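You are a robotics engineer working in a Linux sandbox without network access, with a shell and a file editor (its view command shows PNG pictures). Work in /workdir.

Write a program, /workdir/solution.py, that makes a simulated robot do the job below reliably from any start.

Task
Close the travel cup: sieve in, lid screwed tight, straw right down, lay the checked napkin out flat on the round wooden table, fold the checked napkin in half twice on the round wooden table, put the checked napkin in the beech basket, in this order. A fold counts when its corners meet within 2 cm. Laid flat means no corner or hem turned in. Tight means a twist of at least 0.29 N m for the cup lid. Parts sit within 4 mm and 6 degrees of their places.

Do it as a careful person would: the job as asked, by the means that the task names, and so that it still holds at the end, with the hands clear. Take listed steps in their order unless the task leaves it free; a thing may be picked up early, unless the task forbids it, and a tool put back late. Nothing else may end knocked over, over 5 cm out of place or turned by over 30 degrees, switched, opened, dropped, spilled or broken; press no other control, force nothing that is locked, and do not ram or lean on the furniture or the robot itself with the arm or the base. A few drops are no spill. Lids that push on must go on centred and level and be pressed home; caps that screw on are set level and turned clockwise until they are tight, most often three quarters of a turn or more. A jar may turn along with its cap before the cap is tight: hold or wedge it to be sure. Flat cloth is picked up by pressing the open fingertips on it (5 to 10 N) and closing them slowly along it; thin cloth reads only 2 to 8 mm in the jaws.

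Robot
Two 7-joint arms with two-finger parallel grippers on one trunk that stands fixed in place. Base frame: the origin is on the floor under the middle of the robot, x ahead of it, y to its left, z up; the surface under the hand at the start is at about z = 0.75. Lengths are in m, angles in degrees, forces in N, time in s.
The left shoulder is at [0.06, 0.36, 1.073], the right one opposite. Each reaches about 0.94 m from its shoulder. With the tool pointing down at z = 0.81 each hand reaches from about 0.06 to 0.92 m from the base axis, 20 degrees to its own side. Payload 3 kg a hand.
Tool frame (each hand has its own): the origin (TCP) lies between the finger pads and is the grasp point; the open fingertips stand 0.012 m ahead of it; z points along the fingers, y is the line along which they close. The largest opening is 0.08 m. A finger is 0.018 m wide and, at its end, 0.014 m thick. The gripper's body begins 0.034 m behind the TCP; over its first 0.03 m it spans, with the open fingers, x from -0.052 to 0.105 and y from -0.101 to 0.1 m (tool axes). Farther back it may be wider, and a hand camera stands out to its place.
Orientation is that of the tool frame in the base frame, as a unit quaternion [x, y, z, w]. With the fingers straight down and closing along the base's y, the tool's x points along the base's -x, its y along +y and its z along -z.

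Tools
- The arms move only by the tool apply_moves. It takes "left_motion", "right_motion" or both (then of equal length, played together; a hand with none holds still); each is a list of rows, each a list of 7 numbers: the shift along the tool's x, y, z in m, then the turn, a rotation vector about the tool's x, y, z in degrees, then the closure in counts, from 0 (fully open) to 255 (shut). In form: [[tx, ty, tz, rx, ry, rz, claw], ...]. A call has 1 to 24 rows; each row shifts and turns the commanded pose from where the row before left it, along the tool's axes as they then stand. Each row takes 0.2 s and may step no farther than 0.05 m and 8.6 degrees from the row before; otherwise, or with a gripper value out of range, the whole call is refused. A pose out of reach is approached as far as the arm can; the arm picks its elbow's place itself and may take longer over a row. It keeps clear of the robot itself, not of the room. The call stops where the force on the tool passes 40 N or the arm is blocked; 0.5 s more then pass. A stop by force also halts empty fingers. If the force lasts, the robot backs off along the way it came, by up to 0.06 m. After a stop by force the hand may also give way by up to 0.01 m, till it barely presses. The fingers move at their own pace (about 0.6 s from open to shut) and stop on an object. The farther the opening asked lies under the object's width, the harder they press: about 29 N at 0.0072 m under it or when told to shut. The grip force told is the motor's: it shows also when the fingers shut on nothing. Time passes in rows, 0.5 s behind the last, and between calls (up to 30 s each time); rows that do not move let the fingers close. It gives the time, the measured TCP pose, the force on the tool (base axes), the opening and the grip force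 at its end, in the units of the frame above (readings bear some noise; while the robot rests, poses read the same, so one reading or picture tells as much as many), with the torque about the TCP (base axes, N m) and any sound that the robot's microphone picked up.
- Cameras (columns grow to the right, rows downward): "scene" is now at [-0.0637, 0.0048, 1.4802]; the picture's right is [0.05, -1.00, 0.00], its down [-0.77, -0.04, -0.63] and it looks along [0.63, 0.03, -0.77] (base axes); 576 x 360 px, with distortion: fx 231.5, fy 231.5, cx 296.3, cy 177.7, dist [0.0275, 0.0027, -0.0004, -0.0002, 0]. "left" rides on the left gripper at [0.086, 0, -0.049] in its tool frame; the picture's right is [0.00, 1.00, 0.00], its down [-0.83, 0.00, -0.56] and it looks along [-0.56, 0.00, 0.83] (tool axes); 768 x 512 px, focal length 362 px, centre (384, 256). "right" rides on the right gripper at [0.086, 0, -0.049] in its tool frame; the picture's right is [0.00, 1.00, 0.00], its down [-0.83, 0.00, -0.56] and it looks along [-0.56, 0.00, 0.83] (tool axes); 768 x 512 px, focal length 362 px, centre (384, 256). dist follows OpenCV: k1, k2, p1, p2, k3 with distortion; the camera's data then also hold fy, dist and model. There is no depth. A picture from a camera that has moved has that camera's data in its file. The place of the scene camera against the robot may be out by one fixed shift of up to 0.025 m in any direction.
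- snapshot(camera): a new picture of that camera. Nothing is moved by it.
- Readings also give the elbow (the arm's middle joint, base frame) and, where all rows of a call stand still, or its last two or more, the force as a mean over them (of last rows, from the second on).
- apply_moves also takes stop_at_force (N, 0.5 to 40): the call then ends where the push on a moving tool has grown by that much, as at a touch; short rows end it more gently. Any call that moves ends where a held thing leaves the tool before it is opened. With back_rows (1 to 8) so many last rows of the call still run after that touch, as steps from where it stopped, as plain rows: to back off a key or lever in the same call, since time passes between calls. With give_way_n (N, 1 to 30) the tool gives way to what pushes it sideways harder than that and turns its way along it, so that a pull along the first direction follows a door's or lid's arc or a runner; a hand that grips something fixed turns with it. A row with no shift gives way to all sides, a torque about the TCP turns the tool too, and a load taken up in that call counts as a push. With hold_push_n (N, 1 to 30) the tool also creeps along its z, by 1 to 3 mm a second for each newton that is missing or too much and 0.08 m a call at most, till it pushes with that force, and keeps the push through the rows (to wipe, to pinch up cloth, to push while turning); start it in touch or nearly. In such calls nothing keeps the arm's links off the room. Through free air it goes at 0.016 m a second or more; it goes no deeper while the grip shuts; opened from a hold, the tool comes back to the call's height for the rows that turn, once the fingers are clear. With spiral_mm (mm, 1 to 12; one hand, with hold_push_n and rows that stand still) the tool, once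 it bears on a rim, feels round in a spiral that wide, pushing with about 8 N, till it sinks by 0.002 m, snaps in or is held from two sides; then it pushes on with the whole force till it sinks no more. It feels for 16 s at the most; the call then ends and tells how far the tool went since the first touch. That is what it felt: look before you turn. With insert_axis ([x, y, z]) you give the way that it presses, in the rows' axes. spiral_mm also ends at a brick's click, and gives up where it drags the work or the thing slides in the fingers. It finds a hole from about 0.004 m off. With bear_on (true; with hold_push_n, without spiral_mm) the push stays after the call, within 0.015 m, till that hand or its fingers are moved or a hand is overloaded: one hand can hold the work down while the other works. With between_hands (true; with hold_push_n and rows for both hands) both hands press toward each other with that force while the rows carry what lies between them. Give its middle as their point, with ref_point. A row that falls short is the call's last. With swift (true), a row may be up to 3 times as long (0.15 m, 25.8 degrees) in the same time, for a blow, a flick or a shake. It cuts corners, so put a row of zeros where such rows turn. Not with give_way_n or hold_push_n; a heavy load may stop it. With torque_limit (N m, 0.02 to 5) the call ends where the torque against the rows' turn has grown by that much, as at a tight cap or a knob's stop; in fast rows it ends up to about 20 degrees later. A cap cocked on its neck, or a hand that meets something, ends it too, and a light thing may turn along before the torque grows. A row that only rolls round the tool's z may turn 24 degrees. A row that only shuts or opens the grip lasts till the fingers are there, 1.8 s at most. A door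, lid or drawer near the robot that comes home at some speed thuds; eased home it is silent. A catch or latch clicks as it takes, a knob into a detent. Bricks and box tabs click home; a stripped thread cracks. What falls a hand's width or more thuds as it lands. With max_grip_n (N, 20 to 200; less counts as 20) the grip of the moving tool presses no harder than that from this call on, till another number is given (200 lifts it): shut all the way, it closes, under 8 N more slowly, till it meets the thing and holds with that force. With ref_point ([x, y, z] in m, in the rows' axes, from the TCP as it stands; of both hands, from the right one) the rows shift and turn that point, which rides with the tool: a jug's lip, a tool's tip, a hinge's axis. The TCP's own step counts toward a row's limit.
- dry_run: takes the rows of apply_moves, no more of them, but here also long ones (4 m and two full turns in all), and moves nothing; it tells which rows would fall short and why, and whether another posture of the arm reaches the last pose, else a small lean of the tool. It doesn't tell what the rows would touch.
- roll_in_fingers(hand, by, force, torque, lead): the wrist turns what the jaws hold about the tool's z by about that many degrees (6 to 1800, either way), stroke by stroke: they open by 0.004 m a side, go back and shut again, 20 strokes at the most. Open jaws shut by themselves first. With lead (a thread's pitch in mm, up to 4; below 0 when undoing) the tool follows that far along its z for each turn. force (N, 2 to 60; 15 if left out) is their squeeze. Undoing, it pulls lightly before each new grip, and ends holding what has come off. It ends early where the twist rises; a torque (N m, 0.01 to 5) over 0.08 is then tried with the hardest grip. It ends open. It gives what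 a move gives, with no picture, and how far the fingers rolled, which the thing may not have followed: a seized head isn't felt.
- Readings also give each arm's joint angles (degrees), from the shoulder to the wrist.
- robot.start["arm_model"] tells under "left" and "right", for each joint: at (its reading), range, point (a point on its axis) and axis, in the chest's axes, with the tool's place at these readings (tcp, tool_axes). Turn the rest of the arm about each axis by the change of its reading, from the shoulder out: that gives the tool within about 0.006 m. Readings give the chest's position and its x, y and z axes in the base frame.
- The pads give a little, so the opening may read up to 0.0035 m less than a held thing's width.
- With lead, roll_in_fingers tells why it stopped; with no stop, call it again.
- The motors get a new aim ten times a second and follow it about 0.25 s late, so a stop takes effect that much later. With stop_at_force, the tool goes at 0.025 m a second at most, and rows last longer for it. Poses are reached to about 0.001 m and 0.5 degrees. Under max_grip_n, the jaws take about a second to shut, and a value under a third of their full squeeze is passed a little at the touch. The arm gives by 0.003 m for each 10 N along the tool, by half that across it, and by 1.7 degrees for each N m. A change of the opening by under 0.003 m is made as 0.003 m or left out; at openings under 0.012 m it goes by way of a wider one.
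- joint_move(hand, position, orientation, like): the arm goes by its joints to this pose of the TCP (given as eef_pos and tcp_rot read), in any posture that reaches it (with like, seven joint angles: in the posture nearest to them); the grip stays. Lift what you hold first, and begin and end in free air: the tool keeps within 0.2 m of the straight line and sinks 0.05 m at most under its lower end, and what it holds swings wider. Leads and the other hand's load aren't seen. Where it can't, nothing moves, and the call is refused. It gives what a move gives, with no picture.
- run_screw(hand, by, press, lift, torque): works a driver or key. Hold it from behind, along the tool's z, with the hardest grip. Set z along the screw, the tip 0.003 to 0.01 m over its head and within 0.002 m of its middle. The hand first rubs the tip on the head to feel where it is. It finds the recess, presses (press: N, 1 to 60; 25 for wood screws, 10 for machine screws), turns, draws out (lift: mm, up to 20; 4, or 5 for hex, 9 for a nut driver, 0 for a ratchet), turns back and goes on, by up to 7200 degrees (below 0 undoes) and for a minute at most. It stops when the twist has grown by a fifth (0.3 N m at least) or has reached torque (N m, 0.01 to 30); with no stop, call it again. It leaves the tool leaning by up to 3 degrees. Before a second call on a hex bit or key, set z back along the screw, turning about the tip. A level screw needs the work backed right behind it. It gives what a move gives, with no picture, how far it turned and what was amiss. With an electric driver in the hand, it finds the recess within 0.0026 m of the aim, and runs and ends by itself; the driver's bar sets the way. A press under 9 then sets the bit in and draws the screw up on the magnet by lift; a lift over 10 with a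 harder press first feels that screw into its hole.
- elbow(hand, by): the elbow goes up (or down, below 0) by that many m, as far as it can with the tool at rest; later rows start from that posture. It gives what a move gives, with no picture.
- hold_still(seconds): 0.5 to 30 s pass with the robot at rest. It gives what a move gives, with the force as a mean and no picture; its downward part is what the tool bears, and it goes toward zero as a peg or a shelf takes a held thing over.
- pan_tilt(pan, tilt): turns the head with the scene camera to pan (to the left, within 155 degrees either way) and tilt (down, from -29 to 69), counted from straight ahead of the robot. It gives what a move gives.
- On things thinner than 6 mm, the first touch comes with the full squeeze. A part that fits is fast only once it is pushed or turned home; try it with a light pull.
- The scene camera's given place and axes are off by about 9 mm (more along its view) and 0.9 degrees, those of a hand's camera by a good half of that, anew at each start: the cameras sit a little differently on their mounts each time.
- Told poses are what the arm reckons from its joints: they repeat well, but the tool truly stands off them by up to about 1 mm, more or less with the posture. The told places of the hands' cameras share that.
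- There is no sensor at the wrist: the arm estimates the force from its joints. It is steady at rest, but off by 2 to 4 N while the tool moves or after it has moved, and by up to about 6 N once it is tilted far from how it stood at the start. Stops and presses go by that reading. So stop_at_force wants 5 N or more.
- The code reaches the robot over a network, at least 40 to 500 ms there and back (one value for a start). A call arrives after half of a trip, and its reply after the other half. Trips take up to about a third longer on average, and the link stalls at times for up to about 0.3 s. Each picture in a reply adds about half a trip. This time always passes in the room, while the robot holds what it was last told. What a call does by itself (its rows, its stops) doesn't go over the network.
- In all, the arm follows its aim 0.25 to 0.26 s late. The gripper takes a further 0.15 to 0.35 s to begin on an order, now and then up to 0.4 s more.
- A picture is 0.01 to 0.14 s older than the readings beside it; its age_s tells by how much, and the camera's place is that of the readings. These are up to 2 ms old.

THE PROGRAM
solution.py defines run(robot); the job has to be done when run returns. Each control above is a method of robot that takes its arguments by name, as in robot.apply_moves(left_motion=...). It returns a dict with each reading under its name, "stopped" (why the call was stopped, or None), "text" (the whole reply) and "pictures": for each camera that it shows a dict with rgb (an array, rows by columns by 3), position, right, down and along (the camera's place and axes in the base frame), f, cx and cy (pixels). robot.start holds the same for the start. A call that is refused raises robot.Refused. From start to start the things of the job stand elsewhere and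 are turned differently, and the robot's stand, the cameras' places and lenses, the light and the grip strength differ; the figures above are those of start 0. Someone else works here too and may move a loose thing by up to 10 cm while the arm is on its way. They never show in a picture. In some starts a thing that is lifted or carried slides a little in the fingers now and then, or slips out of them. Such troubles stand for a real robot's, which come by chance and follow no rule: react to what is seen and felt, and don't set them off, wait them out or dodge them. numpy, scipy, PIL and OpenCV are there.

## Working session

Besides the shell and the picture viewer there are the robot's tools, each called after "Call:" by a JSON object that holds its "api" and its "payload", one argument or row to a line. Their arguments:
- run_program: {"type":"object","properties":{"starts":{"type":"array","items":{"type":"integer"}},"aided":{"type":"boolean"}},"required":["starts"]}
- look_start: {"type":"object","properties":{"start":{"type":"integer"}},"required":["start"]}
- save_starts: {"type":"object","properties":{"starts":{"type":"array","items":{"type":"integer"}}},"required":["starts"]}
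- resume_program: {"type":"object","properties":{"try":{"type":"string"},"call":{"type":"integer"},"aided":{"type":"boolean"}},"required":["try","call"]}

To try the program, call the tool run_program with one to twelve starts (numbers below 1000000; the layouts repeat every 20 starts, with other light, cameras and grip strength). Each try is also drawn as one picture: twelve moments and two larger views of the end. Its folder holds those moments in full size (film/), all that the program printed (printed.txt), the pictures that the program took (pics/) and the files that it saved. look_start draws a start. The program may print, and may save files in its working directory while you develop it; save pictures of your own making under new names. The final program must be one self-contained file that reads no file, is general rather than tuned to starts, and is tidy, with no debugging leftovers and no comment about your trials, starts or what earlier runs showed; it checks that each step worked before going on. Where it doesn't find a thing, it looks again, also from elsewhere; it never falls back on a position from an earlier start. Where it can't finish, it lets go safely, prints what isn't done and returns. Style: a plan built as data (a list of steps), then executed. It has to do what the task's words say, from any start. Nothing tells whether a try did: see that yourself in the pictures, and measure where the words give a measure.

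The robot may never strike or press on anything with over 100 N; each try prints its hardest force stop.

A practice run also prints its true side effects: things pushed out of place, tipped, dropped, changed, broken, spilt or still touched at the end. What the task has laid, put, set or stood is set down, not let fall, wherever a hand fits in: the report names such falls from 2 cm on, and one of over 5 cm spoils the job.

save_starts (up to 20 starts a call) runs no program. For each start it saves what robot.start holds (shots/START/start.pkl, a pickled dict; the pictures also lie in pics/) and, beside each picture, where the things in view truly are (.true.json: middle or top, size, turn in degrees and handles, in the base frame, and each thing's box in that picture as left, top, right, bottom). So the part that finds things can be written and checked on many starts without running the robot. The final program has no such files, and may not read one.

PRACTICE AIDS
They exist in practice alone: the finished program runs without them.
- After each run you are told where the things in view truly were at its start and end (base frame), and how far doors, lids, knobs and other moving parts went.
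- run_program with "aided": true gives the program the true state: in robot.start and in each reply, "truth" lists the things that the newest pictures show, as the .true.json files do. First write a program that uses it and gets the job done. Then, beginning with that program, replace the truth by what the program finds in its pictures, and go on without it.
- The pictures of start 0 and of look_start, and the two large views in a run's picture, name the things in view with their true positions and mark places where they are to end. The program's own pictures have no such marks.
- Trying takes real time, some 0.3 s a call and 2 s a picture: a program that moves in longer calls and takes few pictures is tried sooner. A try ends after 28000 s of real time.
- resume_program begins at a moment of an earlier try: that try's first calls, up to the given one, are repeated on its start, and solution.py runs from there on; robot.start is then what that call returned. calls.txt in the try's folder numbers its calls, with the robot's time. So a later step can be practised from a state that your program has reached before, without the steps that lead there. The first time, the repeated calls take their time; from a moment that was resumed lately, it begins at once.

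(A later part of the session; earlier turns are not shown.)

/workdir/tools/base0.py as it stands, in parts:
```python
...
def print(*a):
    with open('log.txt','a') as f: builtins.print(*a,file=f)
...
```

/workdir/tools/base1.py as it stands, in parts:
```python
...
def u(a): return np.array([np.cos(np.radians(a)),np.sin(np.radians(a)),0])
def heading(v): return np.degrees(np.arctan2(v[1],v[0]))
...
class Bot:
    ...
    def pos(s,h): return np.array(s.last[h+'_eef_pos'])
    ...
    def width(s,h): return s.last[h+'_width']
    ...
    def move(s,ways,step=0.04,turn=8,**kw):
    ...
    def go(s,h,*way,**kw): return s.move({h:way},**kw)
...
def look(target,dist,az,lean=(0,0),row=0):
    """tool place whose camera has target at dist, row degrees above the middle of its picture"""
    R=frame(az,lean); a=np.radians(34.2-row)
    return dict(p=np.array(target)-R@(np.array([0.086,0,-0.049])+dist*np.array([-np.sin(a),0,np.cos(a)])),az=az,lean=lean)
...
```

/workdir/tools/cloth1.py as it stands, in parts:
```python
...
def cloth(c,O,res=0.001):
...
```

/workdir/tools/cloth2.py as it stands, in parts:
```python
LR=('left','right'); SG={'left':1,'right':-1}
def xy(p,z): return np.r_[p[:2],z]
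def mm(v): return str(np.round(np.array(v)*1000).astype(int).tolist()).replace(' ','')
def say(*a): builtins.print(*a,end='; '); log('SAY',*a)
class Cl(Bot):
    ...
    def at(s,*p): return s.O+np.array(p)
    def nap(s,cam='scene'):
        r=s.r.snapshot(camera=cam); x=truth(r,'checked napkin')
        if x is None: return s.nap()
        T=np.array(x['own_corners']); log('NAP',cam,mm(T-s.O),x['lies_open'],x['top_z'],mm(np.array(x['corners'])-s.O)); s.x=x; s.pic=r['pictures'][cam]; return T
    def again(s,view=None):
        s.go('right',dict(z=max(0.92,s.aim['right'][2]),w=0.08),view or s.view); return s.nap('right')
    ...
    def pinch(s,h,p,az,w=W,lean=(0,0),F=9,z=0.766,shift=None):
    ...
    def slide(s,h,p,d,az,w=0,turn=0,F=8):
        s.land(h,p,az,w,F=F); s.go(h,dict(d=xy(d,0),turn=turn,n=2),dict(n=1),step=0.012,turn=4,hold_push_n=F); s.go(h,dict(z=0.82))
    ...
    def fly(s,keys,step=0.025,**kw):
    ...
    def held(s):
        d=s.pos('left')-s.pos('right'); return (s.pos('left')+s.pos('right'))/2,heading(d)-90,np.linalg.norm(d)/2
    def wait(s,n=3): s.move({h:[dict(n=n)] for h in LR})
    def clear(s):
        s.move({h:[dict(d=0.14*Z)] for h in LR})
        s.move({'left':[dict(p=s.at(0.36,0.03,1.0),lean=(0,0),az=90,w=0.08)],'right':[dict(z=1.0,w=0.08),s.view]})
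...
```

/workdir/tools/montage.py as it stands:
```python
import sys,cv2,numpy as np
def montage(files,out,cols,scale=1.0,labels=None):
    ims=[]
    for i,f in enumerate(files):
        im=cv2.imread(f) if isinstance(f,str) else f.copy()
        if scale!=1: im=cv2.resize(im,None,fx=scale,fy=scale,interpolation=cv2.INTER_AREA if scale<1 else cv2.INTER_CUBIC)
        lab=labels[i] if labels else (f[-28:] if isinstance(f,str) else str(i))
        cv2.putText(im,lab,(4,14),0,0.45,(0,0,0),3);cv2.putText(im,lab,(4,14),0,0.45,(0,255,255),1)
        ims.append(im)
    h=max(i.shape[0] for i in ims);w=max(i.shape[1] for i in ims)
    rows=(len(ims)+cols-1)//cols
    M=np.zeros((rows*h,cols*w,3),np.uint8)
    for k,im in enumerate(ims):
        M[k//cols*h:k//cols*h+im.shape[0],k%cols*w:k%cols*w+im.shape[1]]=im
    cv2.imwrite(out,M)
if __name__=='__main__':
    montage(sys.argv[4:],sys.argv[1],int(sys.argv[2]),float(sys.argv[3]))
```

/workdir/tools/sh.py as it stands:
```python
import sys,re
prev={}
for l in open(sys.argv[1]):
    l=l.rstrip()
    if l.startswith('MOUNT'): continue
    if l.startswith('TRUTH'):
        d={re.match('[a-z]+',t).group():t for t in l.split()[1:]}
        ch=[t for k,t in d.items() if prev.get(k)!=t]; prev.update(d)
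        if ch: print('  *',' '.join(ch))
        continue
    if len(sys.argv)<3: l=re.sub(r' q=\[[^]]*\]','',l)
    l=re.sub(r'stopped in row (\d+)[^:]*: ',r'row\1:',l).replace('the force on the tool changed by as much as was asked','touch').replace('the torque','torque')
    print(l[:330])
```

View /workdir/tmp/m.png

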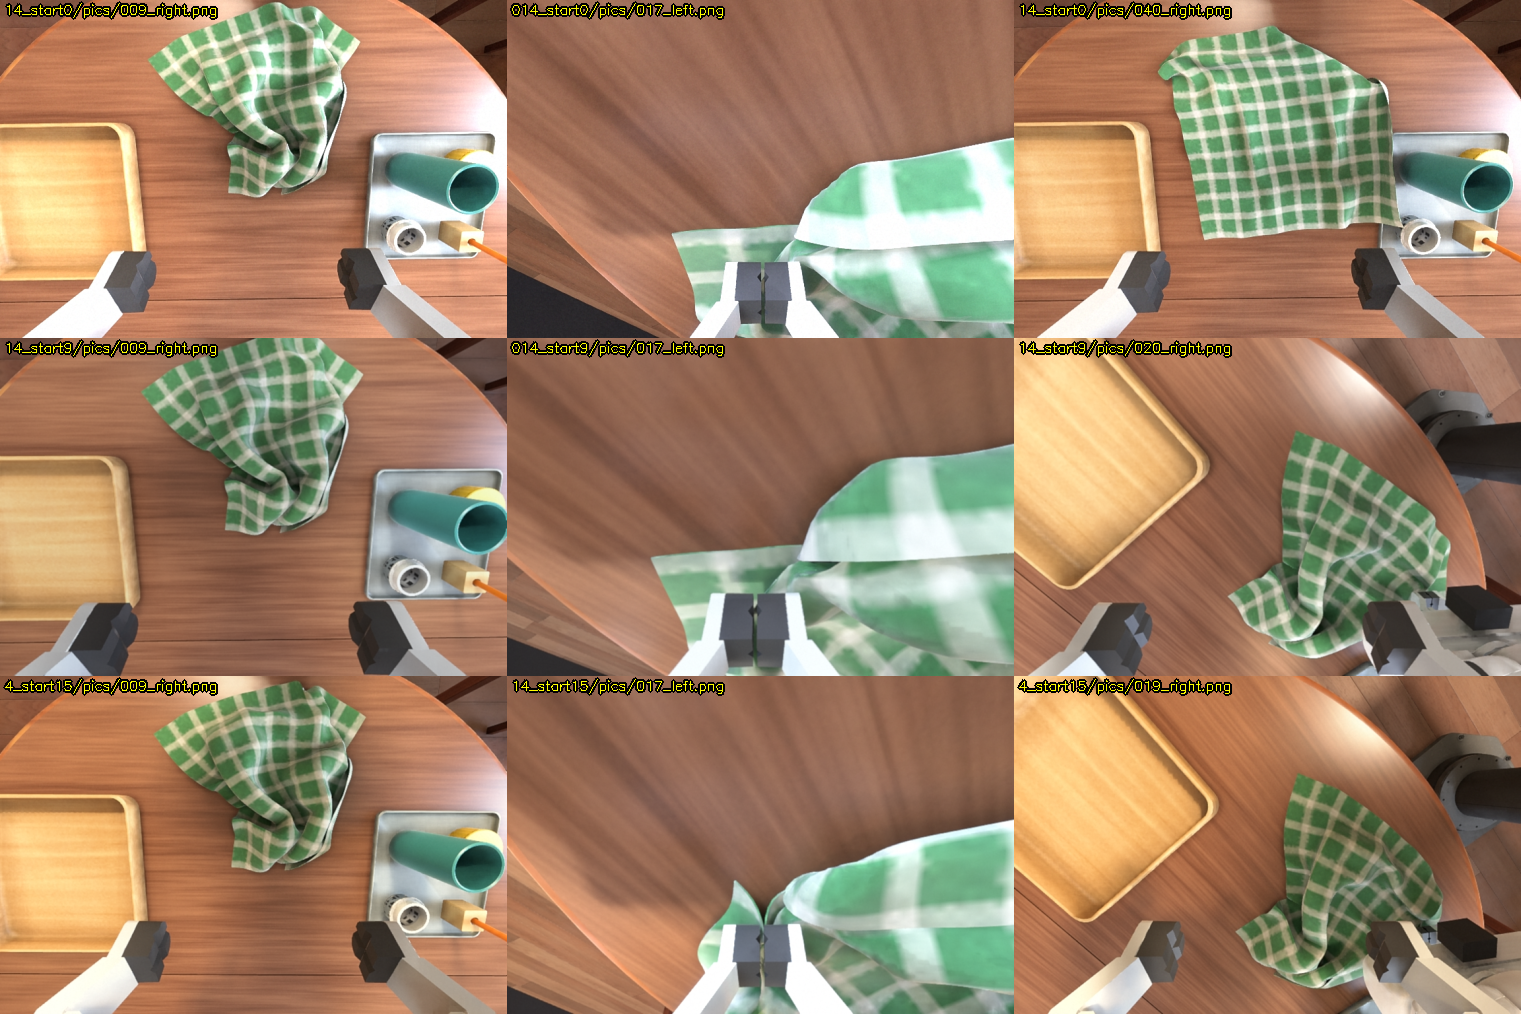

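View /workdir/tmp/m2.png

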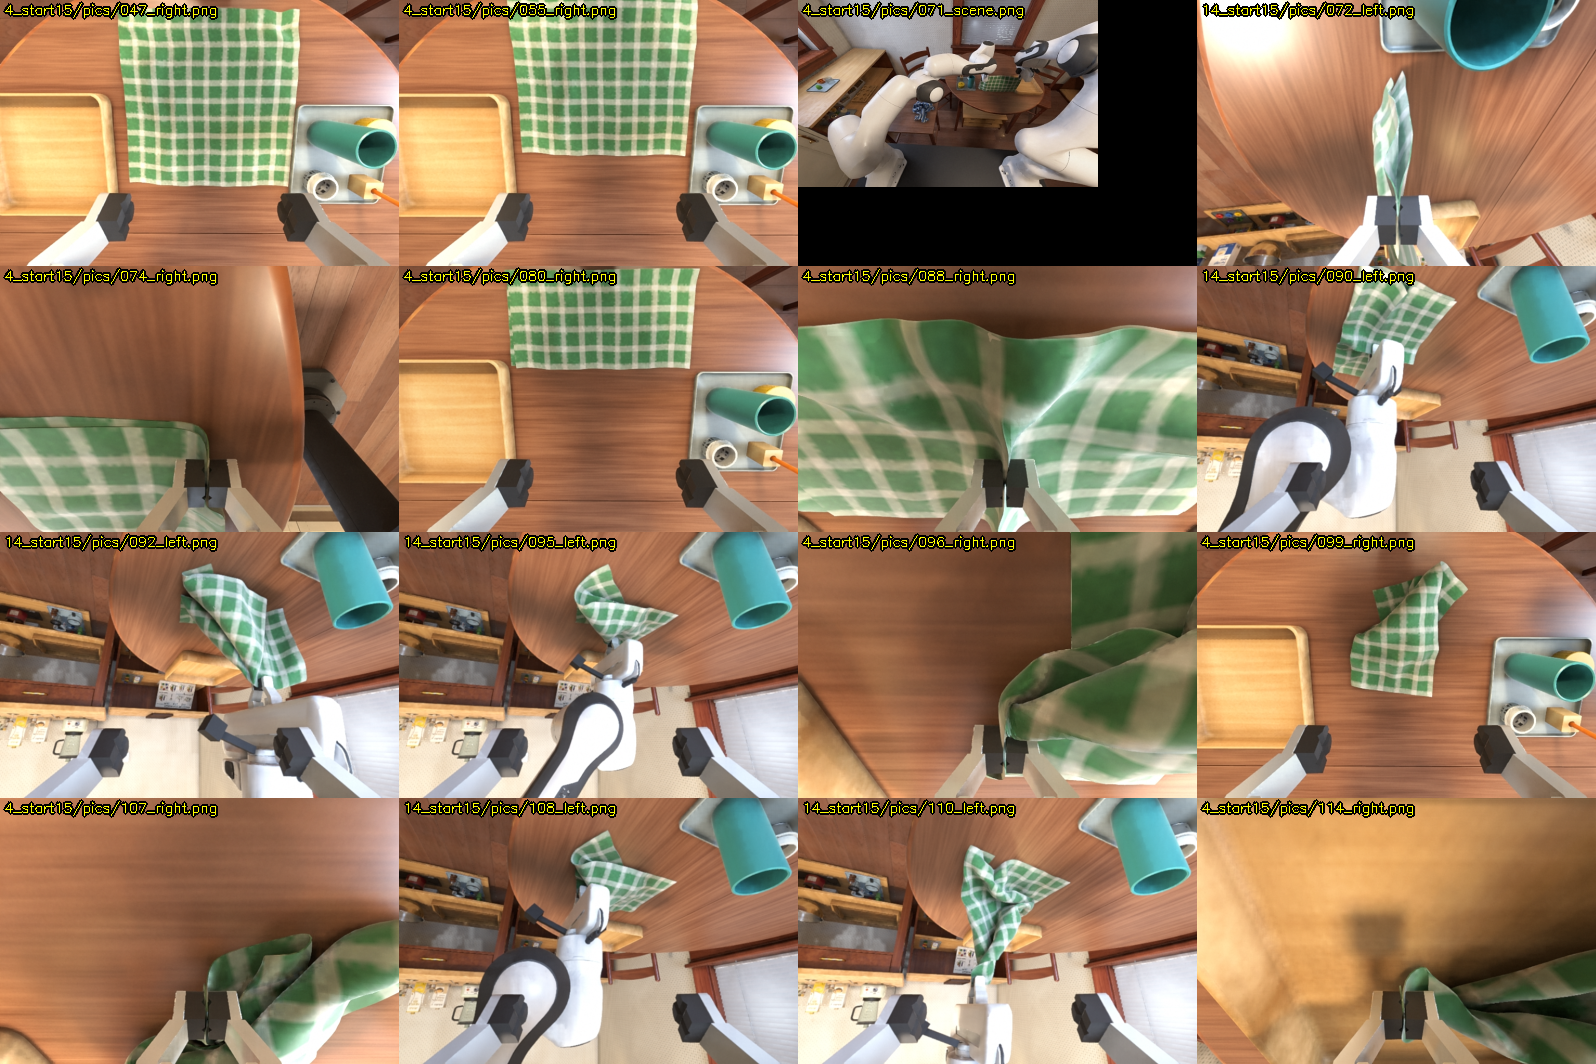

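```bash
cd /workdir
grep -n "" runs/014_start15/calls.txt | sed -n 55,66p; python3 tools/sh.py runs/014_start15/log.txt | grep -A6 -B3 FOLD1 | cut -c1-200
cat > tmp/e15.py <<'E'
import os
# list of pinches (dist from closed edge, opening, force); last one is kept
V=[[(0.08,0.06,20)],[(0.018,0.06,9),(0.08,0.08,9)],[(0.035,0.06,9)],[(0.15,0.06,14)],[(0.018,0.06,9),(0.055,0.07,9),(0.09,0.07,9)],[(0.06,0.08,12)]]
def counter():
    for d in ('/workdir/tmp','/tmp','..'):
        try:
            for k in range(100):
                try: os.mkdir(f'{d}/cnt15_{k}'); return k
                except FileExistsError: pass
        except OSError as e: say(d,e)
def run(robot):
    b=Cl(robot); at=b.at; O=b.O; k=counter(); k=int.from_bytes(os.urandom(2),'little') if k is None else k; v=V[k%len(V)]; say(k,v)
    T=b.nap('right'); phi=heading(T[0]+T[3]-T[1]-T[2])-90; x0=T.mean(0)-0.165*u(phi)
    b.go('left',look(at(0.50,-0.34,0.83),0.36,115,35*u(-65)[:2],8))
    b.go('right',dict(p=xy(x0+0.08*u(phi),0.92),az=phi+180,lean=(0,0)))
    for i,(dist,w2,F2) in enumerate(v):
        ok=b.pinch('right',x0+dist*u(phi),phi+180,w2,F=F2,z=0.768); T2=b.nap('right'); say('two',b.width('right'),mm((T2-T)[:,1]))
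        if i<len(v)-1: b.go('right',dict(w=0.04,d=0.005*Z),dict(n=2),dict(z=0.83)); T2=b.nap('left'); say('let',mm((T2-T)[:,1]))
    if not ok: return
    hang=0.165-w2/2; top=0.762+hang; X=0.50+dist; Y=-0.28
    b.go('right',dict(z=top+0.03),dict(p=at(X,Y,top+0.03),az=180),dict(n=4),step=0.02); T=b.nap('left'); say('hang',mm(T-b.pos('right')))
    b.go('right',dict(p=at(X,Y,top+0.01)),dict(p=at(X,Y-0.035,top-0.02)),dict(p=at(X,Y-hang+0.01,0.805)),dict(p=at(X,Y-hang-0.02,0.778)),step=0.015)
    b.go('right',dict(z=0.773),dict(w=0.03,d=0.013*u(-90),n=3),dict(d=w2/2*u(-90)+0.003*Z,n=2),dict(z=0.81),step=0.01)
    T=b.again(); say('FOLD2',mm((T-T.mean(0))[:,:2]),b.x['top_z'],b.x['lies_open'])
E
cat tools/base1.py tools/cloth1.py tools/cloth2.py tmp/e15.py > solution.py && python3 -c "import solution"
```

```text
55:55 116.6 s snapshot
56:56 121.3 s apply_moves
57:57 121.6 s snapshot
58:58 124.5 s apply_moves
59:59 126.0 s apply_moves
60:60 131.3 s apply_moves
61:61 131.6 s snapshot
62:62 134.1 s apply_moves
63:63 136.7 s apply_moves
64:64 139.6 s apply_moves
65:65 141.2 s apply_moves
66:66 145.4 s apply_moves
t=131.3 l [0.46,0.0298,1.0017] az=90 e=[-0.0,-0.2,1.7][-0.2,0.1,0.2] F=[0.1,0.5,-0.5] T=-0.07 w=0.0799 g=0.0
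t=131.3 r [0.7049,-0.3691,1.0305] az=180 e=[0.1,0.9,0.5][0.1,-0.0,-0.1] F=[-0.4,0.8,1.3] T=0.03 w=0.0796 g=0.1
NAP right [[551,-201,751],[550,-529,752],[546,-539,751],[542,-208,751]] 0.51 0.764 [[546,-539,751],[551,-201,751],[385,-203,763],[385,-534,760]]
SAY FOLD1 [[-9,-7],[-4,-10]] 0.764 0.51
t=134.1 l [0.5089,-0.1433,1.0123] az=115 e=[0.6,0.1,-0.3][-0.0,-0.1,0.2] F=[0.5,0.4,-2.2] T=0.1 w=0.0799 g=0.1
t=136.7 r [0.5629,-0.3685,0.9203] az=180 e=[0.6,1.1,0.3][-0.1,-0.1,-0.0] F=[0.2,1.0,-0.2] T=-0.06 w=0.0796 g=0.1
t=139.6 r [0.5618,-0.3698,0.7681] az=180 e=[-0.5,-0.2,0.1][-0.0,-0.2,-0.1] F=[0.4,1.3,0.5] T=0.08 w=0.0594 g=0.0
t=141.2 r [0.5622,-0.3698,0.7639] az=180 e=[-0.1,-0.2,-4.1][-0.0,-0.1,-0.0] F=[-1.0,-0.1,6.8] T=0.08 w=0.0594 g=0.0
t=145.4 r [0.5623,-0.3695,0.7638] az=180 e=[0.0,0.1,1.4][-0.0,0.1,0.0] F=[-0.6,1.0,6.1] T=0.09 w=0.0018 g=21.9
t=146.8 r [0.5619,-0.3696,0.7774] az=180 e=[-0.4,0.0,-0.5][-0.0,0.1,-0.1] F=[0.8,1.2,0.9] T=-0.05 w=0.0018 g=35.7
```

Call:
{"api": "resume_program", "payload": {
  "try": "014_start15",
  "call": 61,
  "aided": true
}}

```text
start 15: the program ran to its end; ended at 162 s after 14 calls; force stops 0; side effects: none; picture: runs/015_start15/film.png
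truly, at the start (base frame, m): travel cup middle [0.711, -0.141, 0.814], turned -90.0 degrees; pip sieve middle [0.808, -0.143, 0.773], turned -90.0 degrees; drinking straw middle [0.811, -0.056, 0.849], turned -90.0 degrees; cup lid middle [0.711, -0.054, 0.774], turned -90.0 degrees; checked napkin middle [0.648, -0.379, 0.767], its own corners [[0.75, -0.32, 0.752], [0.742, -0.41, 0.751], [0.663, -0.534, 0.751], [0.557, -0.339, 0.752]], 32% lying open; round wooden table top [0.933, -0.381, 0.75], turned -90.0 degrees; beech basket inside top [0.751, -0.656, 0.755], turned -90.0 degrees; cup tray middle [0.756, -0.101, 0.772], turned -90.0 degrees; blue striped towel middle [0.505, 0.299, 0.619], its own corners [[0.395, 0.35, 0.601], [0.428, 0.234, 0.601], [0.59, 0.3, 0.638], [0.619, 0.356, 0.603]], 25% lying open
truly, at the end (base frame, m): travel cup middle [0.711, -0.141, 0.814], turned -90.0 degrees; pip sieve middle [0.808, -0.143, 0.773], turned -90.0 degrees; drinking straw middle [0.811, -0.056, 0.849], turned -90.0 degrees; cup lid middle [0.711, -0.054, 0.774], turned -90.0 degrees; checked napkin middle [0.67, -0.385, 0.761], its own corners [[0.737, -0.297, 0.751], [0.705, -0.33, 0.751], [0.687, -0.324, 0.751], [0.696, -0.283, 0.762]], 25% lying open; round wooden table top [0.933, -0.381, 0.75], turned -90.0 degrees; beech basket inside top [0.751, -0.656, 0.755], turned -90.0 degrees; cup tray middle [0.756, -0.101, 0.772], turned -90.0 degrees; beech basket middle [0.751, -0.656, 0.77], turned -90.0 degrees
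0 [(0.08, 0.06, 20)]; two 0.0022 [-15,23,18,-11]; hang [[57,14,-172],[24,-38,-168],[-2,-33,-177],[20,27,-177]]; FOLD2 [[31,12],[-1,-22],[-19,-16],[-10,26]] 0.78 0.25;
```

Call:
{"api": "resume_program", "payload": {
  "try": "014_start15",
  "call": 61,
  "aided": true
}}

```text
start 15: the program ran to its end; ended at 174 s after 21 calls; force stops 0; side effects: none; picture: runs/016_start15/film.png
truly, at the start (base frame, m): travel cup middle [0.711, -0.141, 0.814], turned -90.0 degrees; pip sieve middle [0.808, -0.143, 0.773], turned -90.0 degrees; drinking straw middle [0.811, -0.056, 0.849], turned -90.0 degrees; cup lid middle [0.711, -0.054, 0.774], turned -90.0 degrees; checked napkin middle [0.648, -0.379, 0.767], its own corners [[0.75, -0.32, 0.752], [0.742, -0.41, 0.751], [0.663, -0.534, 0.751], [0.557, -0.339, 0.752]], 32% lying open; round wooden table top [0.933, -0.381, 0.75], turned -90.0 degrees; beech basket inside top [0.751, -0.656, 0.755], turned -90.0 degrees; cup tray middle [0.756, -0.101, 0.772], turned -90.0 degrees; blue striped towel middle [0.505, 0.299, 0.619], its own corners [[0.395, 0.35, 0.601], [0.428, 0.234, 0.601], [0.59, 0.3, 0.638], [0.619, 0.356, 0.603]], 25% lying open
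truly, at the end (base frame, m): travel cup middle [0.711, -0.141, 0.814], turned -90.0 degrees; pip sieve middle [0.808, -0.143, 0.773], turned -90.0 degrees; drinking straw middle [0.811, -0.056, 0.849], turned -90.0 degrees; cup lid middle [0.711, -0.054, 0.774], turned -90.0 degrees; checked napkin middle [0.681, -0.391, 0.755], its own corners [[0.777, -0.317, 0.751], [0.74, -0.351, 0.75], [0.748, -0.302, 0.753], [0.742, -0.294, 0.754]], 28% lying open; round wooden table top [0.933, -0.381, 0.75], turned -90.0 degrees; beech basket inside top [0.751, -0.656, 0.755], turned -90.0 degrees; cup tray middle [0.756, -0.101, 0.772], turned -90.0 degrees; beech basket middle [0.751, -0.656, 0.77], turned -90.0 degrees
1 [(0.018, 0.06, 9), (0.08, 0.08, 9)]; two 0.0025 [-2,4,4,0]; let [-2,4,4,0]; two 0.0025 [-50,42,34,-33]; hang [[87,24,-135],[63,-34,-130],[64,2,-154],[58,21,-153]]; FOLD2 [[25,-1],[-12,-35],[-4,14],[-10,22]] 0.776 0.28;
```

Call:
{"api": "resume_program", "payload": {
  "try": "014_start15",
  "call": 61,
  "aided": true
}}

```text
start 15: the program ran to its end; ended at 162 s after 14 calls; force stops 0; side effects: none; picture: runs/017_start15/film.png
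truly, at the start (base frame, m): travel cup middle [0.711, -0.141, 0.814], turned -90.0 degrees; pip sieve middle [0.808, -0.143, 0.773], turned -90.0 degrees; drinking straw middle [0.811, -0.056, 0.849], turned -90.0 degrees; cup lid middle [0.711, -0.054, 0.774], turned -90.0 degrees; checked napkin middle [0.648, -0.379, 0.767], its own corners [[0.75, -0.32, 0.752], [0.742, -0.41, 0.751], [0.663, -0.534, 0.751], [0.557, -0.339, 0.752]], 32% lying open; round wooden table top [0.933, -0.381, 0.75], turned -90.0 degrees; beech basket inside top [0.751, -0.656, 0.755], turned -90.0 degrees; cup tray middle [0.756, -0.101, 0.772], turned -90.0 degrees; blue striped towel middle [0.505, 0.299, 0.619], its own corners [[0.395, 0.35, 0.601], [0.428, 0.234, 0.601], [0.59, 0.3, 0.638], [0.619, 0.356, 0.603]], 25% lying open
truly, at the end (base frame, m): travel cup middle [0.711, -0.141, 0.814], turned -90.0 degrees; pip sieve middle [0.808, -0.143, 0.773], turned -90.0 degrees; drinking straw middle [0.811, -0.056, 0.849], turned -90.0 degrees; cup lid middle [0.711, -0.054, 0.774], turned -90.0 degrees; checked napkin middle [0.638, -0.352, 0.763], its own corners [[0.707, -0.258, 0.751], [0.665, -0.364, 0.751], [0.583, -0.371, 0.751], [0.616, -0.259, 0.751]], 27% lying open; round wooden table top [0.933, -0.381, 0.75], turned -90.0 degrees; beech basket inside top [0.751, -0.656, 0.755], turned -90.0 degrees; cup tray middle [0.756, -0.101, 0.772], turned -90.0 degrees; beech basket middle [0.751, -0.656, 0.77], turned -90.0 degrees
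2 [(0.035, 0.06, 9)]; two 0.0018 [-6,1,-3,-1]; hang [[38,34,-177],[37,-65,-177],[-48,-88,-177],[-17,23,-175]]; FOLD2 [[64,55],[22,-51],[-60,-58],[-27,54]] 0.807 0.27;
```

```bash
ls -d /workdir/tmp/cnt* /tmp/cnt* /workdir/runs/cnt* 2>/dev/null
```

```text
/workdir/tmp/cnt15_0
/workdir/tmp/cnt15_1
/workdir/tmp/cnt15_2
```

```bash
cd /workdir && python3 tools/montage.py tmp/m.png 4 0.52 $(ls runs/015_start15/pics/*.png | tail -3) runs/015_start15/film/$(ls runs/015_start15/film | tail -1) $(ls runs/016_start15/pics/*.png | tail -5) $(ls runs/017_start15/pics/*.png | tail -3); ls runs/015_start15/pics runs/015_start15/film | tr '\n' ' '
```

```text
runs/015_start15/film: 00_0s.png 01_12s.png 02_25s.png 03_40s.png 04_51s.png 05_68s.png 06_86s.png 07_100s.png 08_116s.png 09_131s.png 10_146s.png 11_162s.png  runs/015_start15/pics: 081_right.json 081_right.png 082_right.json 082_right.png 091_right.json 091_right.png 093_left.json 093_left.png 098_right.json 098_right.png 
```

View /workdir/tmp/m.png

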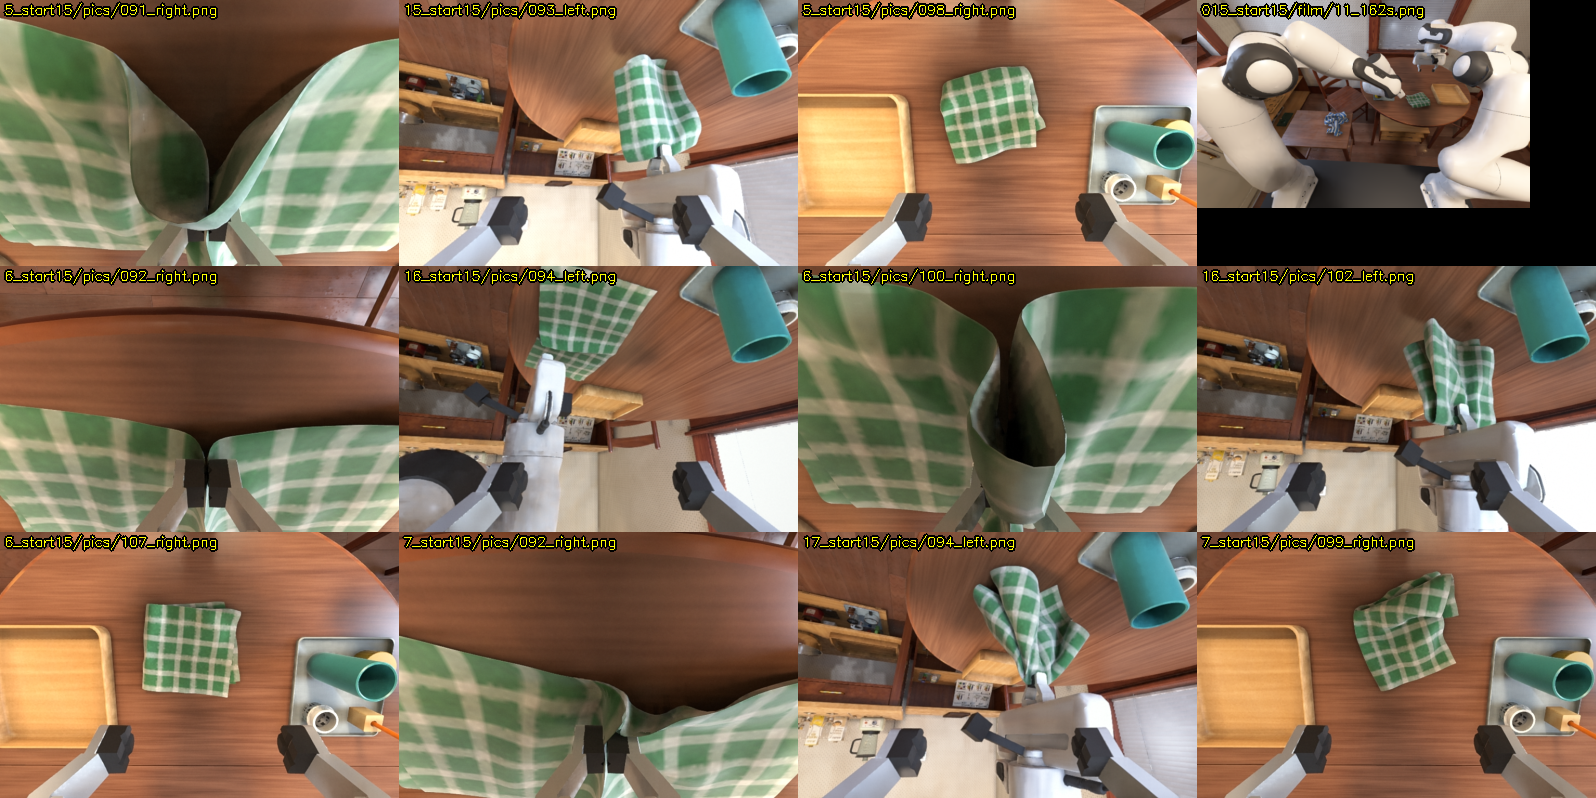

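```bash
cd /workdir
cat >> tools/cloth2.py <<'E'
    def pinches(s,P,phi,w,F,z=0.767):
        s.move({h:[dict(p=xy(P[h],0.83),az=phi+90*SG[h],lean=(0,0),w=w),dict(z=z+0.02),dict(z=z,n=2)] for h in P})
        s.move({h:[dict(n=4)] for h in P},hold_push_n=F)
        for k in range(3):
            if not s.move({h:[dict(w=0),dict(n=2)] for h in P},hold_push_n=F,max_grip_n=20): break
            say('stop')
        s.move({h:[dict(z=0.778),dict(n=2)] for h in P},max_grip_n=200)
        say('held',[(s.width(h),s.last[h+'_grasp_force']) for h in P])
        return min(map(s.width,P))>0.0008
    def tent(s,w,c,phi,slack=0.001):
        """lift the held midline, lay down so that the hands end at c, moving against u(phi)"""
        c0,phi0,g=s.held(); g-=slack; top=0.762+0.165-w/2; d=u(phi); run=top-0.755
        s.fly([(c0,0.78,phi0,g),(c0,0.86,phi0,g),(c0,top+0.03,phi0,g),(c+run*d,top+0.03,phi,g)],0.02); s.wait(); s.nap('left'); s.nap('right')
        s.fly([(c+run*d,top+0.03,phi,g),(c+run*d,top+0.01,phi,g),(c+(run-0.035)*d,top-0.02,phi,g),(c+0.025*d,0.80,phi,g),(c,0.775,phi,g)],0.015)
        s.move({h:[dict(z=0.770),dict(w=0.03,d=-0.013*d,n=3),dict(d=-0.02*d+0.003*Z,n=2),dict(z=0.80)] for h in LR},step=0.01); s.clear()
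import os
def counter(tag):
    for k in range(100):
        try: os.mkdir(f'/workdir/tmp/cnt{tag}_{k}'); return k
        except FileExistsError: pass
def spread(T): return mm(max(np.linalg.norm(a-c) for a in T for c in T))
E
cat > tmp/e16.py <<'E'
V=[(1,15,15),(0,9,20),(1,9,9)]
def run(robot):
    b=Cl(robot); at=b.at; O=b.O; k=counter(16); both,F1,F2=V[k%len(V)]; say(k)
    T=b.nap('right'); phi=heading(T[0]+T[3]-T[1]-T[2])-90; c=T.mean(0)-0.0825*u(phi)
    b.slide('right',c,at(0.487,-0.287,0)-c,180+phi,0.08,90-phi,F=9)
    b.view=look(at(0.50,-0.33,0.75),0.36,180,20*u(180)[:2],8)
    T=b.again(); say('TURNED',mm(T-O))
    ct=cloth(b.pic,O); far=(T[1]+T[2])/2
    a=ct[(np.abs(ct[:,0]-far[0]+0.11)<0.08)&(ct[:,1]<far[1]-0.12)]; k1,k0=np.polyfit(a[:,0],a[:,1],1); phi=np.degrees(np.arctan(k1)); x=far[0]-0.165
    P={'left':np.r_[x,min(T[1,1],T[2,1])-0.165*k1-0.013,0]}; P['right']=P['left']-u(phi+90)*(P['left'][1]-(k0+k1*x)-0.014); say(round(phi,1),mm(P['left']-O),mm(P['right']-O))
    b.move({'left':[dict(p=at(0.45,-0.15,0.95),az=90)],'right':[dict(p=at(0.49,-0.40,0.92),az=270,lean=(0,0))]})
    b.move({h:[dict(p=xy(P[h],0.90))] for h in LR}); w=0.05
    try:
        if both: b.pinches(P,phi,w,F1)
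        else: b.pinches({'right':P['right']},phi,w,F1); b.pinches({'left':P['left']},phi,w,F2)
        T2=b.nap('left'); b.nap('right'); say('two',mm((T2-T)[:,0]))
        b.tent(w,at(0.41,-0.29,0),0)
        T=b.nap('right'); say('FOLD2',spread(T),mm((T-T.mean(0))[:,:2]),b.x['top_z'],b.x['lies_open'])
    except StopIteration: say('gave up')
E
cat tools/base1.py tools/cloth1.py tools/cloth2.py tmp/e16.py > solution.py && python3 -c "import solution"
```

```text
(no output)
```

Call:
{"api": "resume_program", "payload": {
  "try": "014_start15",
  "call": 61,
  "aided": true
}}

```text
start 15: the program ran to its end; ended at 186 s after 24 calls; force stops 0; side effects: none; picture: runs/018_start15/film.png
truly, at the start (base frame, m): travel cup middle [0.711, -0.141, 0.814], turned -90.0 degrees; pip sieve middle [0.808, -0.143, 0.773], turned -90.0 degrees; drinking straw middle [0.811, -0.056, 0.849], turned -90.0 degrees; cup lid middle [0.711, -0.054, 0.774], turned -90.0 degrees; checked napkin middle [0.648, -0.379, 0.767], its own corners [[0.75, -0.32, 0.752], [0.742, -0.41, 0.751], [0.663, -0.534, 0.751], [0.557, -0.339, 0.752]], 32% lying open; round wooden table top [0.933, -0.381, 0.75], turned -90.0 degrees; beech basket inside top [0.751, -0.656, 0.755], turned -90.0 degrees; cup tray middle [0.756, -0.101, 0.772], turned -90.0 degrees; blue striped towel middle [0.505, 0.299, 0.619], its own corners [[0.395, 0.35, 0.601], [0.428, 0.234, 0.601], [0.59, 0.3, 0.638], [0.619, 0.356, 0.603]], 25% lying open
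truly, at the end (base frame, m): travel cup middle [0.711, -0.141, 0.814], turned -90.0 degrees; pip sieve middle [0.808, -0.143, 0.773], turned -90.0 degrees; drinking straw middle [0.811, -0.056, 0.849], turned -90.0 degrees; cup lid middle [0.711, -0.054, 0.774], turned -90.0 degrees; checked napkin middle [0.576, -0.323, 0.762], its own corners [[0.645, -0.22, 0.751], [0.649, -0.224, 0.751], [0.644, -0.28, 0.751], [0.575, -0.399, 0.751]], 29% lying open; round wooden table top [0.933, -0.381, 0.75], turned -90.0 degrees; beech basket inside top [0.751, -0.656, 0.755], turned -90.0 degrees; cup tray middle [0.756, -0.101, 0.772], turned -90.0 degrees; beech basket middle [0.751, -0.656, 0.77], turned -90.0 degrees
0; TURNED [[328,-197,738],[652,-206,752],[662,-211,751],[335,-202,742]]; -1.4 [492,-220,0] [489,-351,0]; held [(0.0022, 35.6), (0.0018, 35.8)]; two [15,-16,-12,7]; FOLD2 192 [[17,61],[21,57],[16,1],[-53,-118]] 0.796 0.29;
```

```bash
cd /workdir && python3 tools/sh.py runs/018_start15/log.txt q | cut -c1-210 | tail -32; python3 tools/montage.py tmp/m.png 3 0.6 $(ls runs/018_start15/pics/*.png | tail -6)
```

```text
t=152.1 l [0.5499,-0.1496,0.9507] az=90 e=[-0.1,0.4,0.7][-0.1,0.0,0.0] F=[-0.6,0.2,-0.5] T=0.03 w=0.0799 g=0.1 q=[33,36,16,86,-11,60,-38]
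t=152.1 r [0.5902,-0.4002,0.9191] az=270 e=[0.2,-0.2,-0.9][-0.2,0.0,0.0] F=[0.7,1.6,0.1] T=-0.02 w=0.0796 g=0.1 q=[-40,12,36,130,-11,40,-86]
t=154.2 l [0.5927,-0.219,0.9011] az=90 e=[0.7,1.0,1.1][0.3,-0.5,-0.0] F=[-1.1,-0.3,-0.8] T=-0.01 w=0.0799 g=0.0 q=[28,65,41,51,-38,75,-30]
t=154.2 r [0.589,-0.351,0.8994] az=270 e=[0.2,0.4,-0.6][-0.2,-0.0,-0.2] F=[-0.5,0.7,0.4] T=0.09 w=0.0796 g=0.1 q=[-35,15,36,131,-14,38,-79]
t=156.2 l [0.5909,-0.2198,0.7676] az=89 e=[-1.1,0.2,0.6][0.1,-0.2,-0.2] F=[-0.5,0.7,-1.3] T=0.14 w=0.05 g=0.1 q=[31,77,36,48,-39,65,-32]
t=156.2 r [0.5898,-0.3507,0.7659] az=269 e=[1.0,0.7,-1.1][0.1,-0.1,-0.1] F=[0.4,0.5,-0.1] T=0.19 w=0.0497 g=0.0 q=[-26,34,24,128,-33,25,-64]
t=157.7 l [0.5926,-0.2207,0.764] az=89 e=[0.6,-0.7,-3.0][0.3,0.1,-0.2] F=[-1.9,4.5,14.6] T=0.16 w=0.05 g=0.1 q=[31,78,36,46,-39,65,-32]
t=157.7 r [0.5901,-0.3509,0.7638] az=269 e=[1.3,0.5,-3.2][0.3,-0.1,-0.1] F=[-1.8,-0.1,13.3] T=0.09 w=0.0497 g=0.5 q=[-26,34,23,127,-33,24,-64]
t=162.2 l [0.5923,-0.2214,0.7643] az=89 e=[0.3,-1.4,4.8][0.3,0.1,-0.4] F=[-1.4,1.5,15.8] T=-0.07 w=0.0022 g=22.3 q=[31,78,36,46,-39,64,-32]
t=162.2 r [0.5898,-0.3504,0.7638] az=268 e=[1.0,1.0,4.5][-0.2,0.4,-0.1] F=[-1.4,-0.3,16.1] T=0.23 w=0.0018 g=22.1 q=[-26,34,23,128,-33,24,-64]
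t=163.6 l [0.5919,-0.2194,0.7719] az=89 e=[-0.1,0.6,-6.1][0.3,-0.2,-0.1] F=[-0.1,0.0,0.0] T=-0.01 w=0.0022 g=35.6 q=[31,76,36,48,-39,65,-32]
t=163.6 r [0.5892,-0.3509,0.776] az=269 e=[0.4,0.5,-2.0][-0.1,0.2,-0.0] F=[0.6,1.1,0.0] T=-0.01 w=0.0018 g=35.8 q=[-27,32,25,128,-32,25,-65]
SAY held [(0.0022, 35.6), (0.0018, 35.8)]
NAP left [[343,-198,749],[636,-209,751],[650,-212,751],[342,-203,749]] 0.47 0.777 [[650,-212,751],[343,-198,749],[340,-363,766],[637,-376,752]]
NAP right [[343,-198,749],[636,-208,751],[650,-212,751],[342,-203,749]] 0.47 0.777 [[650,-212,751],[343,-198,749],[340,-363,766],[637,-376,752]]
SAY two [15,-16,-12,7]
t=168.7 l [0.6577,-0.2246,0.9318] az=90 e=[0.7,0.6,-0.2][0.1,-0.4,0.2] F=[0.2,-0.6,-2.0] T=0.0 w=0.0022 g=35.6 q=[22,76,65,42,-65,73,-30]
t=168.7 r [0.6567,-0.3553,0.9316] az=270 e=[-0.3,-0.5,-0.4][-0.2,0.4,0.1] F=[0.2,1.7,0.9] T=0.06 w=0.0018 g=35.8 q=[-34,22,36,116,-17,47,-78]
t=170.1 l [0.6574,-0.2248,0.9318] az=90 e=[0.4,0.4,-0.2][-0.1,-0.5,0.1] F=[0.1,-0.4,-1.9] T=0.0 w=0.0022 g=35.6 q=[22,76,65,42,-64,73,-30]
t=170.1 r [0.6566,-0.3551,0.9318] az=270 e=[-0.4,-0.3,-0.2][-0.2,0.4,0.1] F=[0.1,1.1,0.5] T=0.01 w=0.0018 g=36.3 q=[-34,22,36,116,-17,47,-78]
NAP left [[551,-204,771],[580,-216,774],[526,-265,751],[484,-396,751]] 0.13 0.937 [[583,-218,838],[551,-204,771],[484,-396,751],[536,-426,766]]
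NAP right [[551,-204,771],[577,-215,774],[526,-265,751],[484,-396,751]] 0.13 0.937 [[582,-217,838],[551,-204,771],[484,-396,751],[536,-426,766]]
t=175.4 l [0.5097,-0.2258,0.7761] az=90 e=[-0.3,-0.6,1.1][0.2,-0.3,-0.0] F=[-0.2,1.1,-0.2] T=0.06 w=0.0022 g=36.2 q=[15,78,61,71,-68,68,-11]
t=175.4 r [0.5094,-0.3546,0.7752] az=270 e=[-0.6,0.2,0.2][-0.2,0.2,-0.0] F=[1.5,0.8,1.3] T=0.08 w=0.0018 g=36.3 q=[-30,25,24,143,-35,17,-63]
t=178.2 l [0.477,-0.2256,0.8006] az=90 e=[0.0,-0.4,0.6][0.3,-0.3,-0.0] F=[-1.0,-0.7,-2.1] T=0.01 w=0.0299 g=0.0 q=[13,74,63,79,-68,68,-6]
t=178.2 r [0.4766,-0.3553,0.7994] az=270 e=[-0.4,-0.5,-0.6][-0.2,0.0,0.2] F=[1.6,0.1,-0.2] T=-0.13 w=0.0295 g=0.1 q=[-35,17,30,151,-30,16,-67]
t=180.4 l [0.4777,-0.2248,0.881] az=90 e=[0.7,0.4,-59.0][0.3,-0.3,-0.0] F=[0.0,1.0,-1.6] T=-0.11 w=0.0299 g=0.1 q=[10,69,69,80,-64,74,-7]
t=180.4 r [0.4762,-0.3544,0.9048] az=270 e=[-0.8,0.4,-35.2][-0.2,0.1,0.2] F=[0.8,0.9,-0.7] T=-0.1 w=0.0295 g=0.0 q=[-6,-5,7,153,1,32,-90]
t=185.6 l [0.4588,0.0293,0.9999] az=90 e=[-1.2,-0.7,-0.1][0.0,0.1,0.1] F=[-0.7,1.6,-0.9] T=0.0 w=0.0796 g=0.0 q=[-44,54,96,125,-57,75,-12]
t=185.6 r [0.6256,-0.3308,1.0327] az=180 e=[0.4,-0.8,0.3][-0.3,-0.0,0.1] F=[1.2,0.3,0.1] T=-0.06 w=0.0796 g=0.1 q=[-5,18,8,98,-1,84,4]
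NAP right [[545,-220,751],[549,-224,751],[544,-280,751],[475,-399,751]] 0.29 0.796 [[549,-224,751],[387,-206,763],[382,-356,759],[526,-426,763]]
SAY FOLD2 192 [[17,61],[21,57],[16,1],[-53,-118]] 0.796 0.29
```

View /workdir/tmp/m.png

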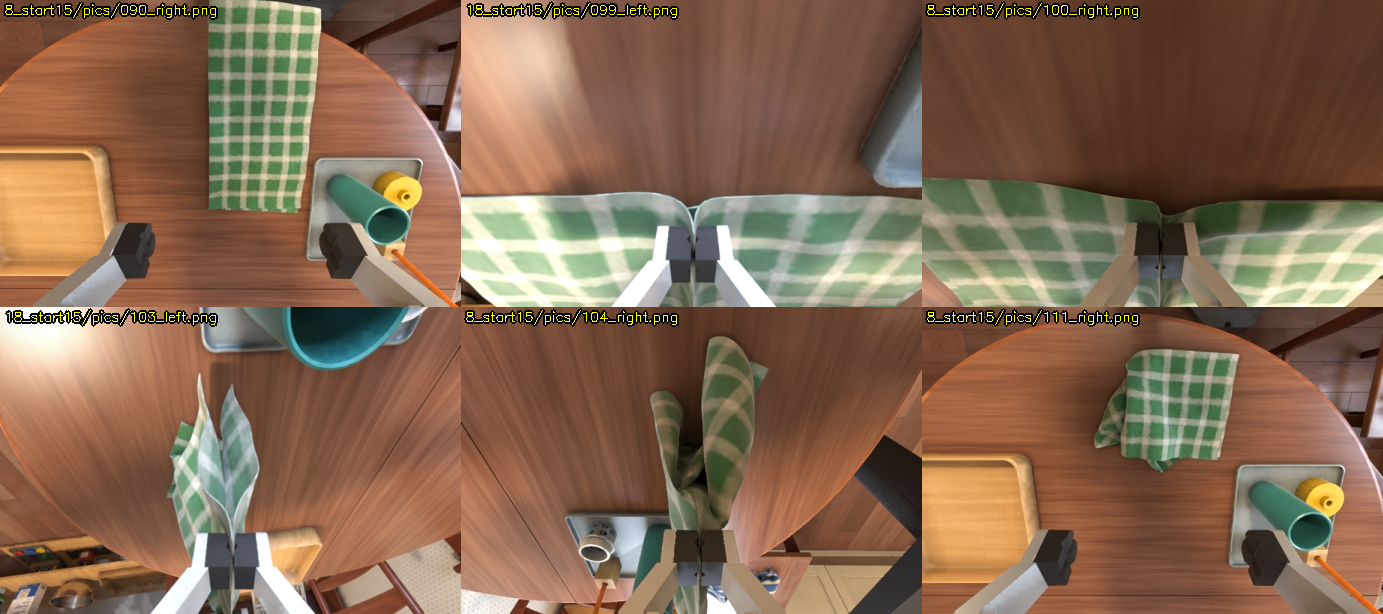

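```bash
cd /workdir
cat tools/vis.py | head -30; python3 - <<'E'
import sys; sys.path.insert(0,'tools')
import json,cv2,numpy as np
def load(f):
    c=json.load(open(f[:-4]+'.json')); c['rgb']=cv2.imread(f); return c
def ortho(f,O,cx,cy,half,z=0.755,res=0.0005):
    c=load(f); n=int(2*half/res)
    X,Y=np.meshgrid(cx+half-res*np.arange(n),cy+half-res*np.arange(n),indexing='ij')
    P=np.stack([X+O[0],Y+O[1],np.full_like(X,z)],-1)-c['position']; zz=P@c['along']
    im=cv2.remap(c['rgb'],(c['cx']+c['f']*(P@c['right'])/zz).astype('f4'),(c['cy']+c['f']*(P@c['down'])/zz).astype('f4'),cv2.INTER_CUBIC)
    for v in np.arange(0.3,0.8,0.05): r=int((cx+half-v)/res); cv2.line(im,(0,r),(12,r),(0,0,255),1); cv2.putText(im,f'{v:.2f}',(14,r+4),0,0.4,(0,0,255))
    for v in np.arange(-0.7,0,0.05): r=int((cy+half-v)/res); cv2.line(im,(r,0),(r,12),(0,0,255),1); cv2.putText(im,f'{v:.2f}',(r-18,24),0,0.4,(0,0,255))
    return im
print(json.load(open('runs/013_start10/pics/003_right.json')).keys())
a=ortho('runs/013_start10/pics/003_right.png',(-0.1,0.1),0.55,-0.38,0.19); b=ortho('runs/014_start0/pics/009_right.png',(0,0),0.53,-0.35,0.19)
cv2.imwrite('tmp/m.png',np.hstack([a,b]))
E
```

```text
import json,cv2,numpy as np,glob,os,sys
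sys.path.insert(0,os.path.dirname(__file__))
from montage import montage
np.set_printoptions(precision=4,suppress=True,linewidth=160)
def load(f):
    d=json.load(open(f.replace('.png','.json')))
    d={k:(np.array(v) if isinstance(v,list) else v) for k,v in d.items()}
    d['rgb']=cv2.imread(f)[:,:,::-1].copy(); return d
def project(c,P):
    D=np.asarray(P,float)-c['position']; z=D@c['along']; x=D@c['right']/z; y=D@c['down']/z
    if 'dist' in c:
        k1,k2,p1,p2,k3=c['dist']; r=x*x+y*y; g=1+k1*r+k2*r*r+k3*r**3
        x,y=x*g+2*p1*x*y+p2*(r+2*x*x),y*g+p1*(r+2*y*y)+2*p2*x*y
    return np.stack([c['cx']+c['f']*x,c['cy']+c.get('fy',c['f'])*y],-1)
def ortho(c,x0=0.3,x1=0.85,y0=-0.8,y1=0.0,z=0.75,res=0.001,grid=True):
    X,Y=np.meshgrid(np.arange(x1,x0,-res),np.arange(y1,y0,-res),indexing='ij')
    P=np.stack([X,Y,np.full_like(X,z)],-1)
    uv=project(c,P).astype(np.float32)-0.5
    uv[((P-c['position'])@c['along'])<0.01]=-9
    im=cv2.remap(c['rgb'][:,:,::-1].copy(),uv[...,0],uv[...,1],cv2.INTER_LINEAR)
    if grid:
        for x in np.arange(np.ceil(x0/0.05)*0.05,x1,0.05):
            r=int(round((x1-x)/res)); cv2.putText(im,f'{x:.2f}',(2,r),0,0.35,(255,255,0),1)
            for y in np.arange(np.ceil(y0/0.05)*0.05,y1,0.05):
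                cc=int(round((y1-y)/res)); cv2.drawMarker(im,(cc,r),(255,255,0),cv2.MARKER_CROSS,5)
                cv2.putText(im,f'{y:.2f}',(cc-16,im.shape[0]-4),0,0.33,(255,255,0),1)
    return im
def lastrun(k=1): return sorted(glob.glob('/workdir/runs/*'))[-k]
dict_keys(['position', 'right', 'down', 'along', 'f', 'cx', 'cy', 'age_s'])
```

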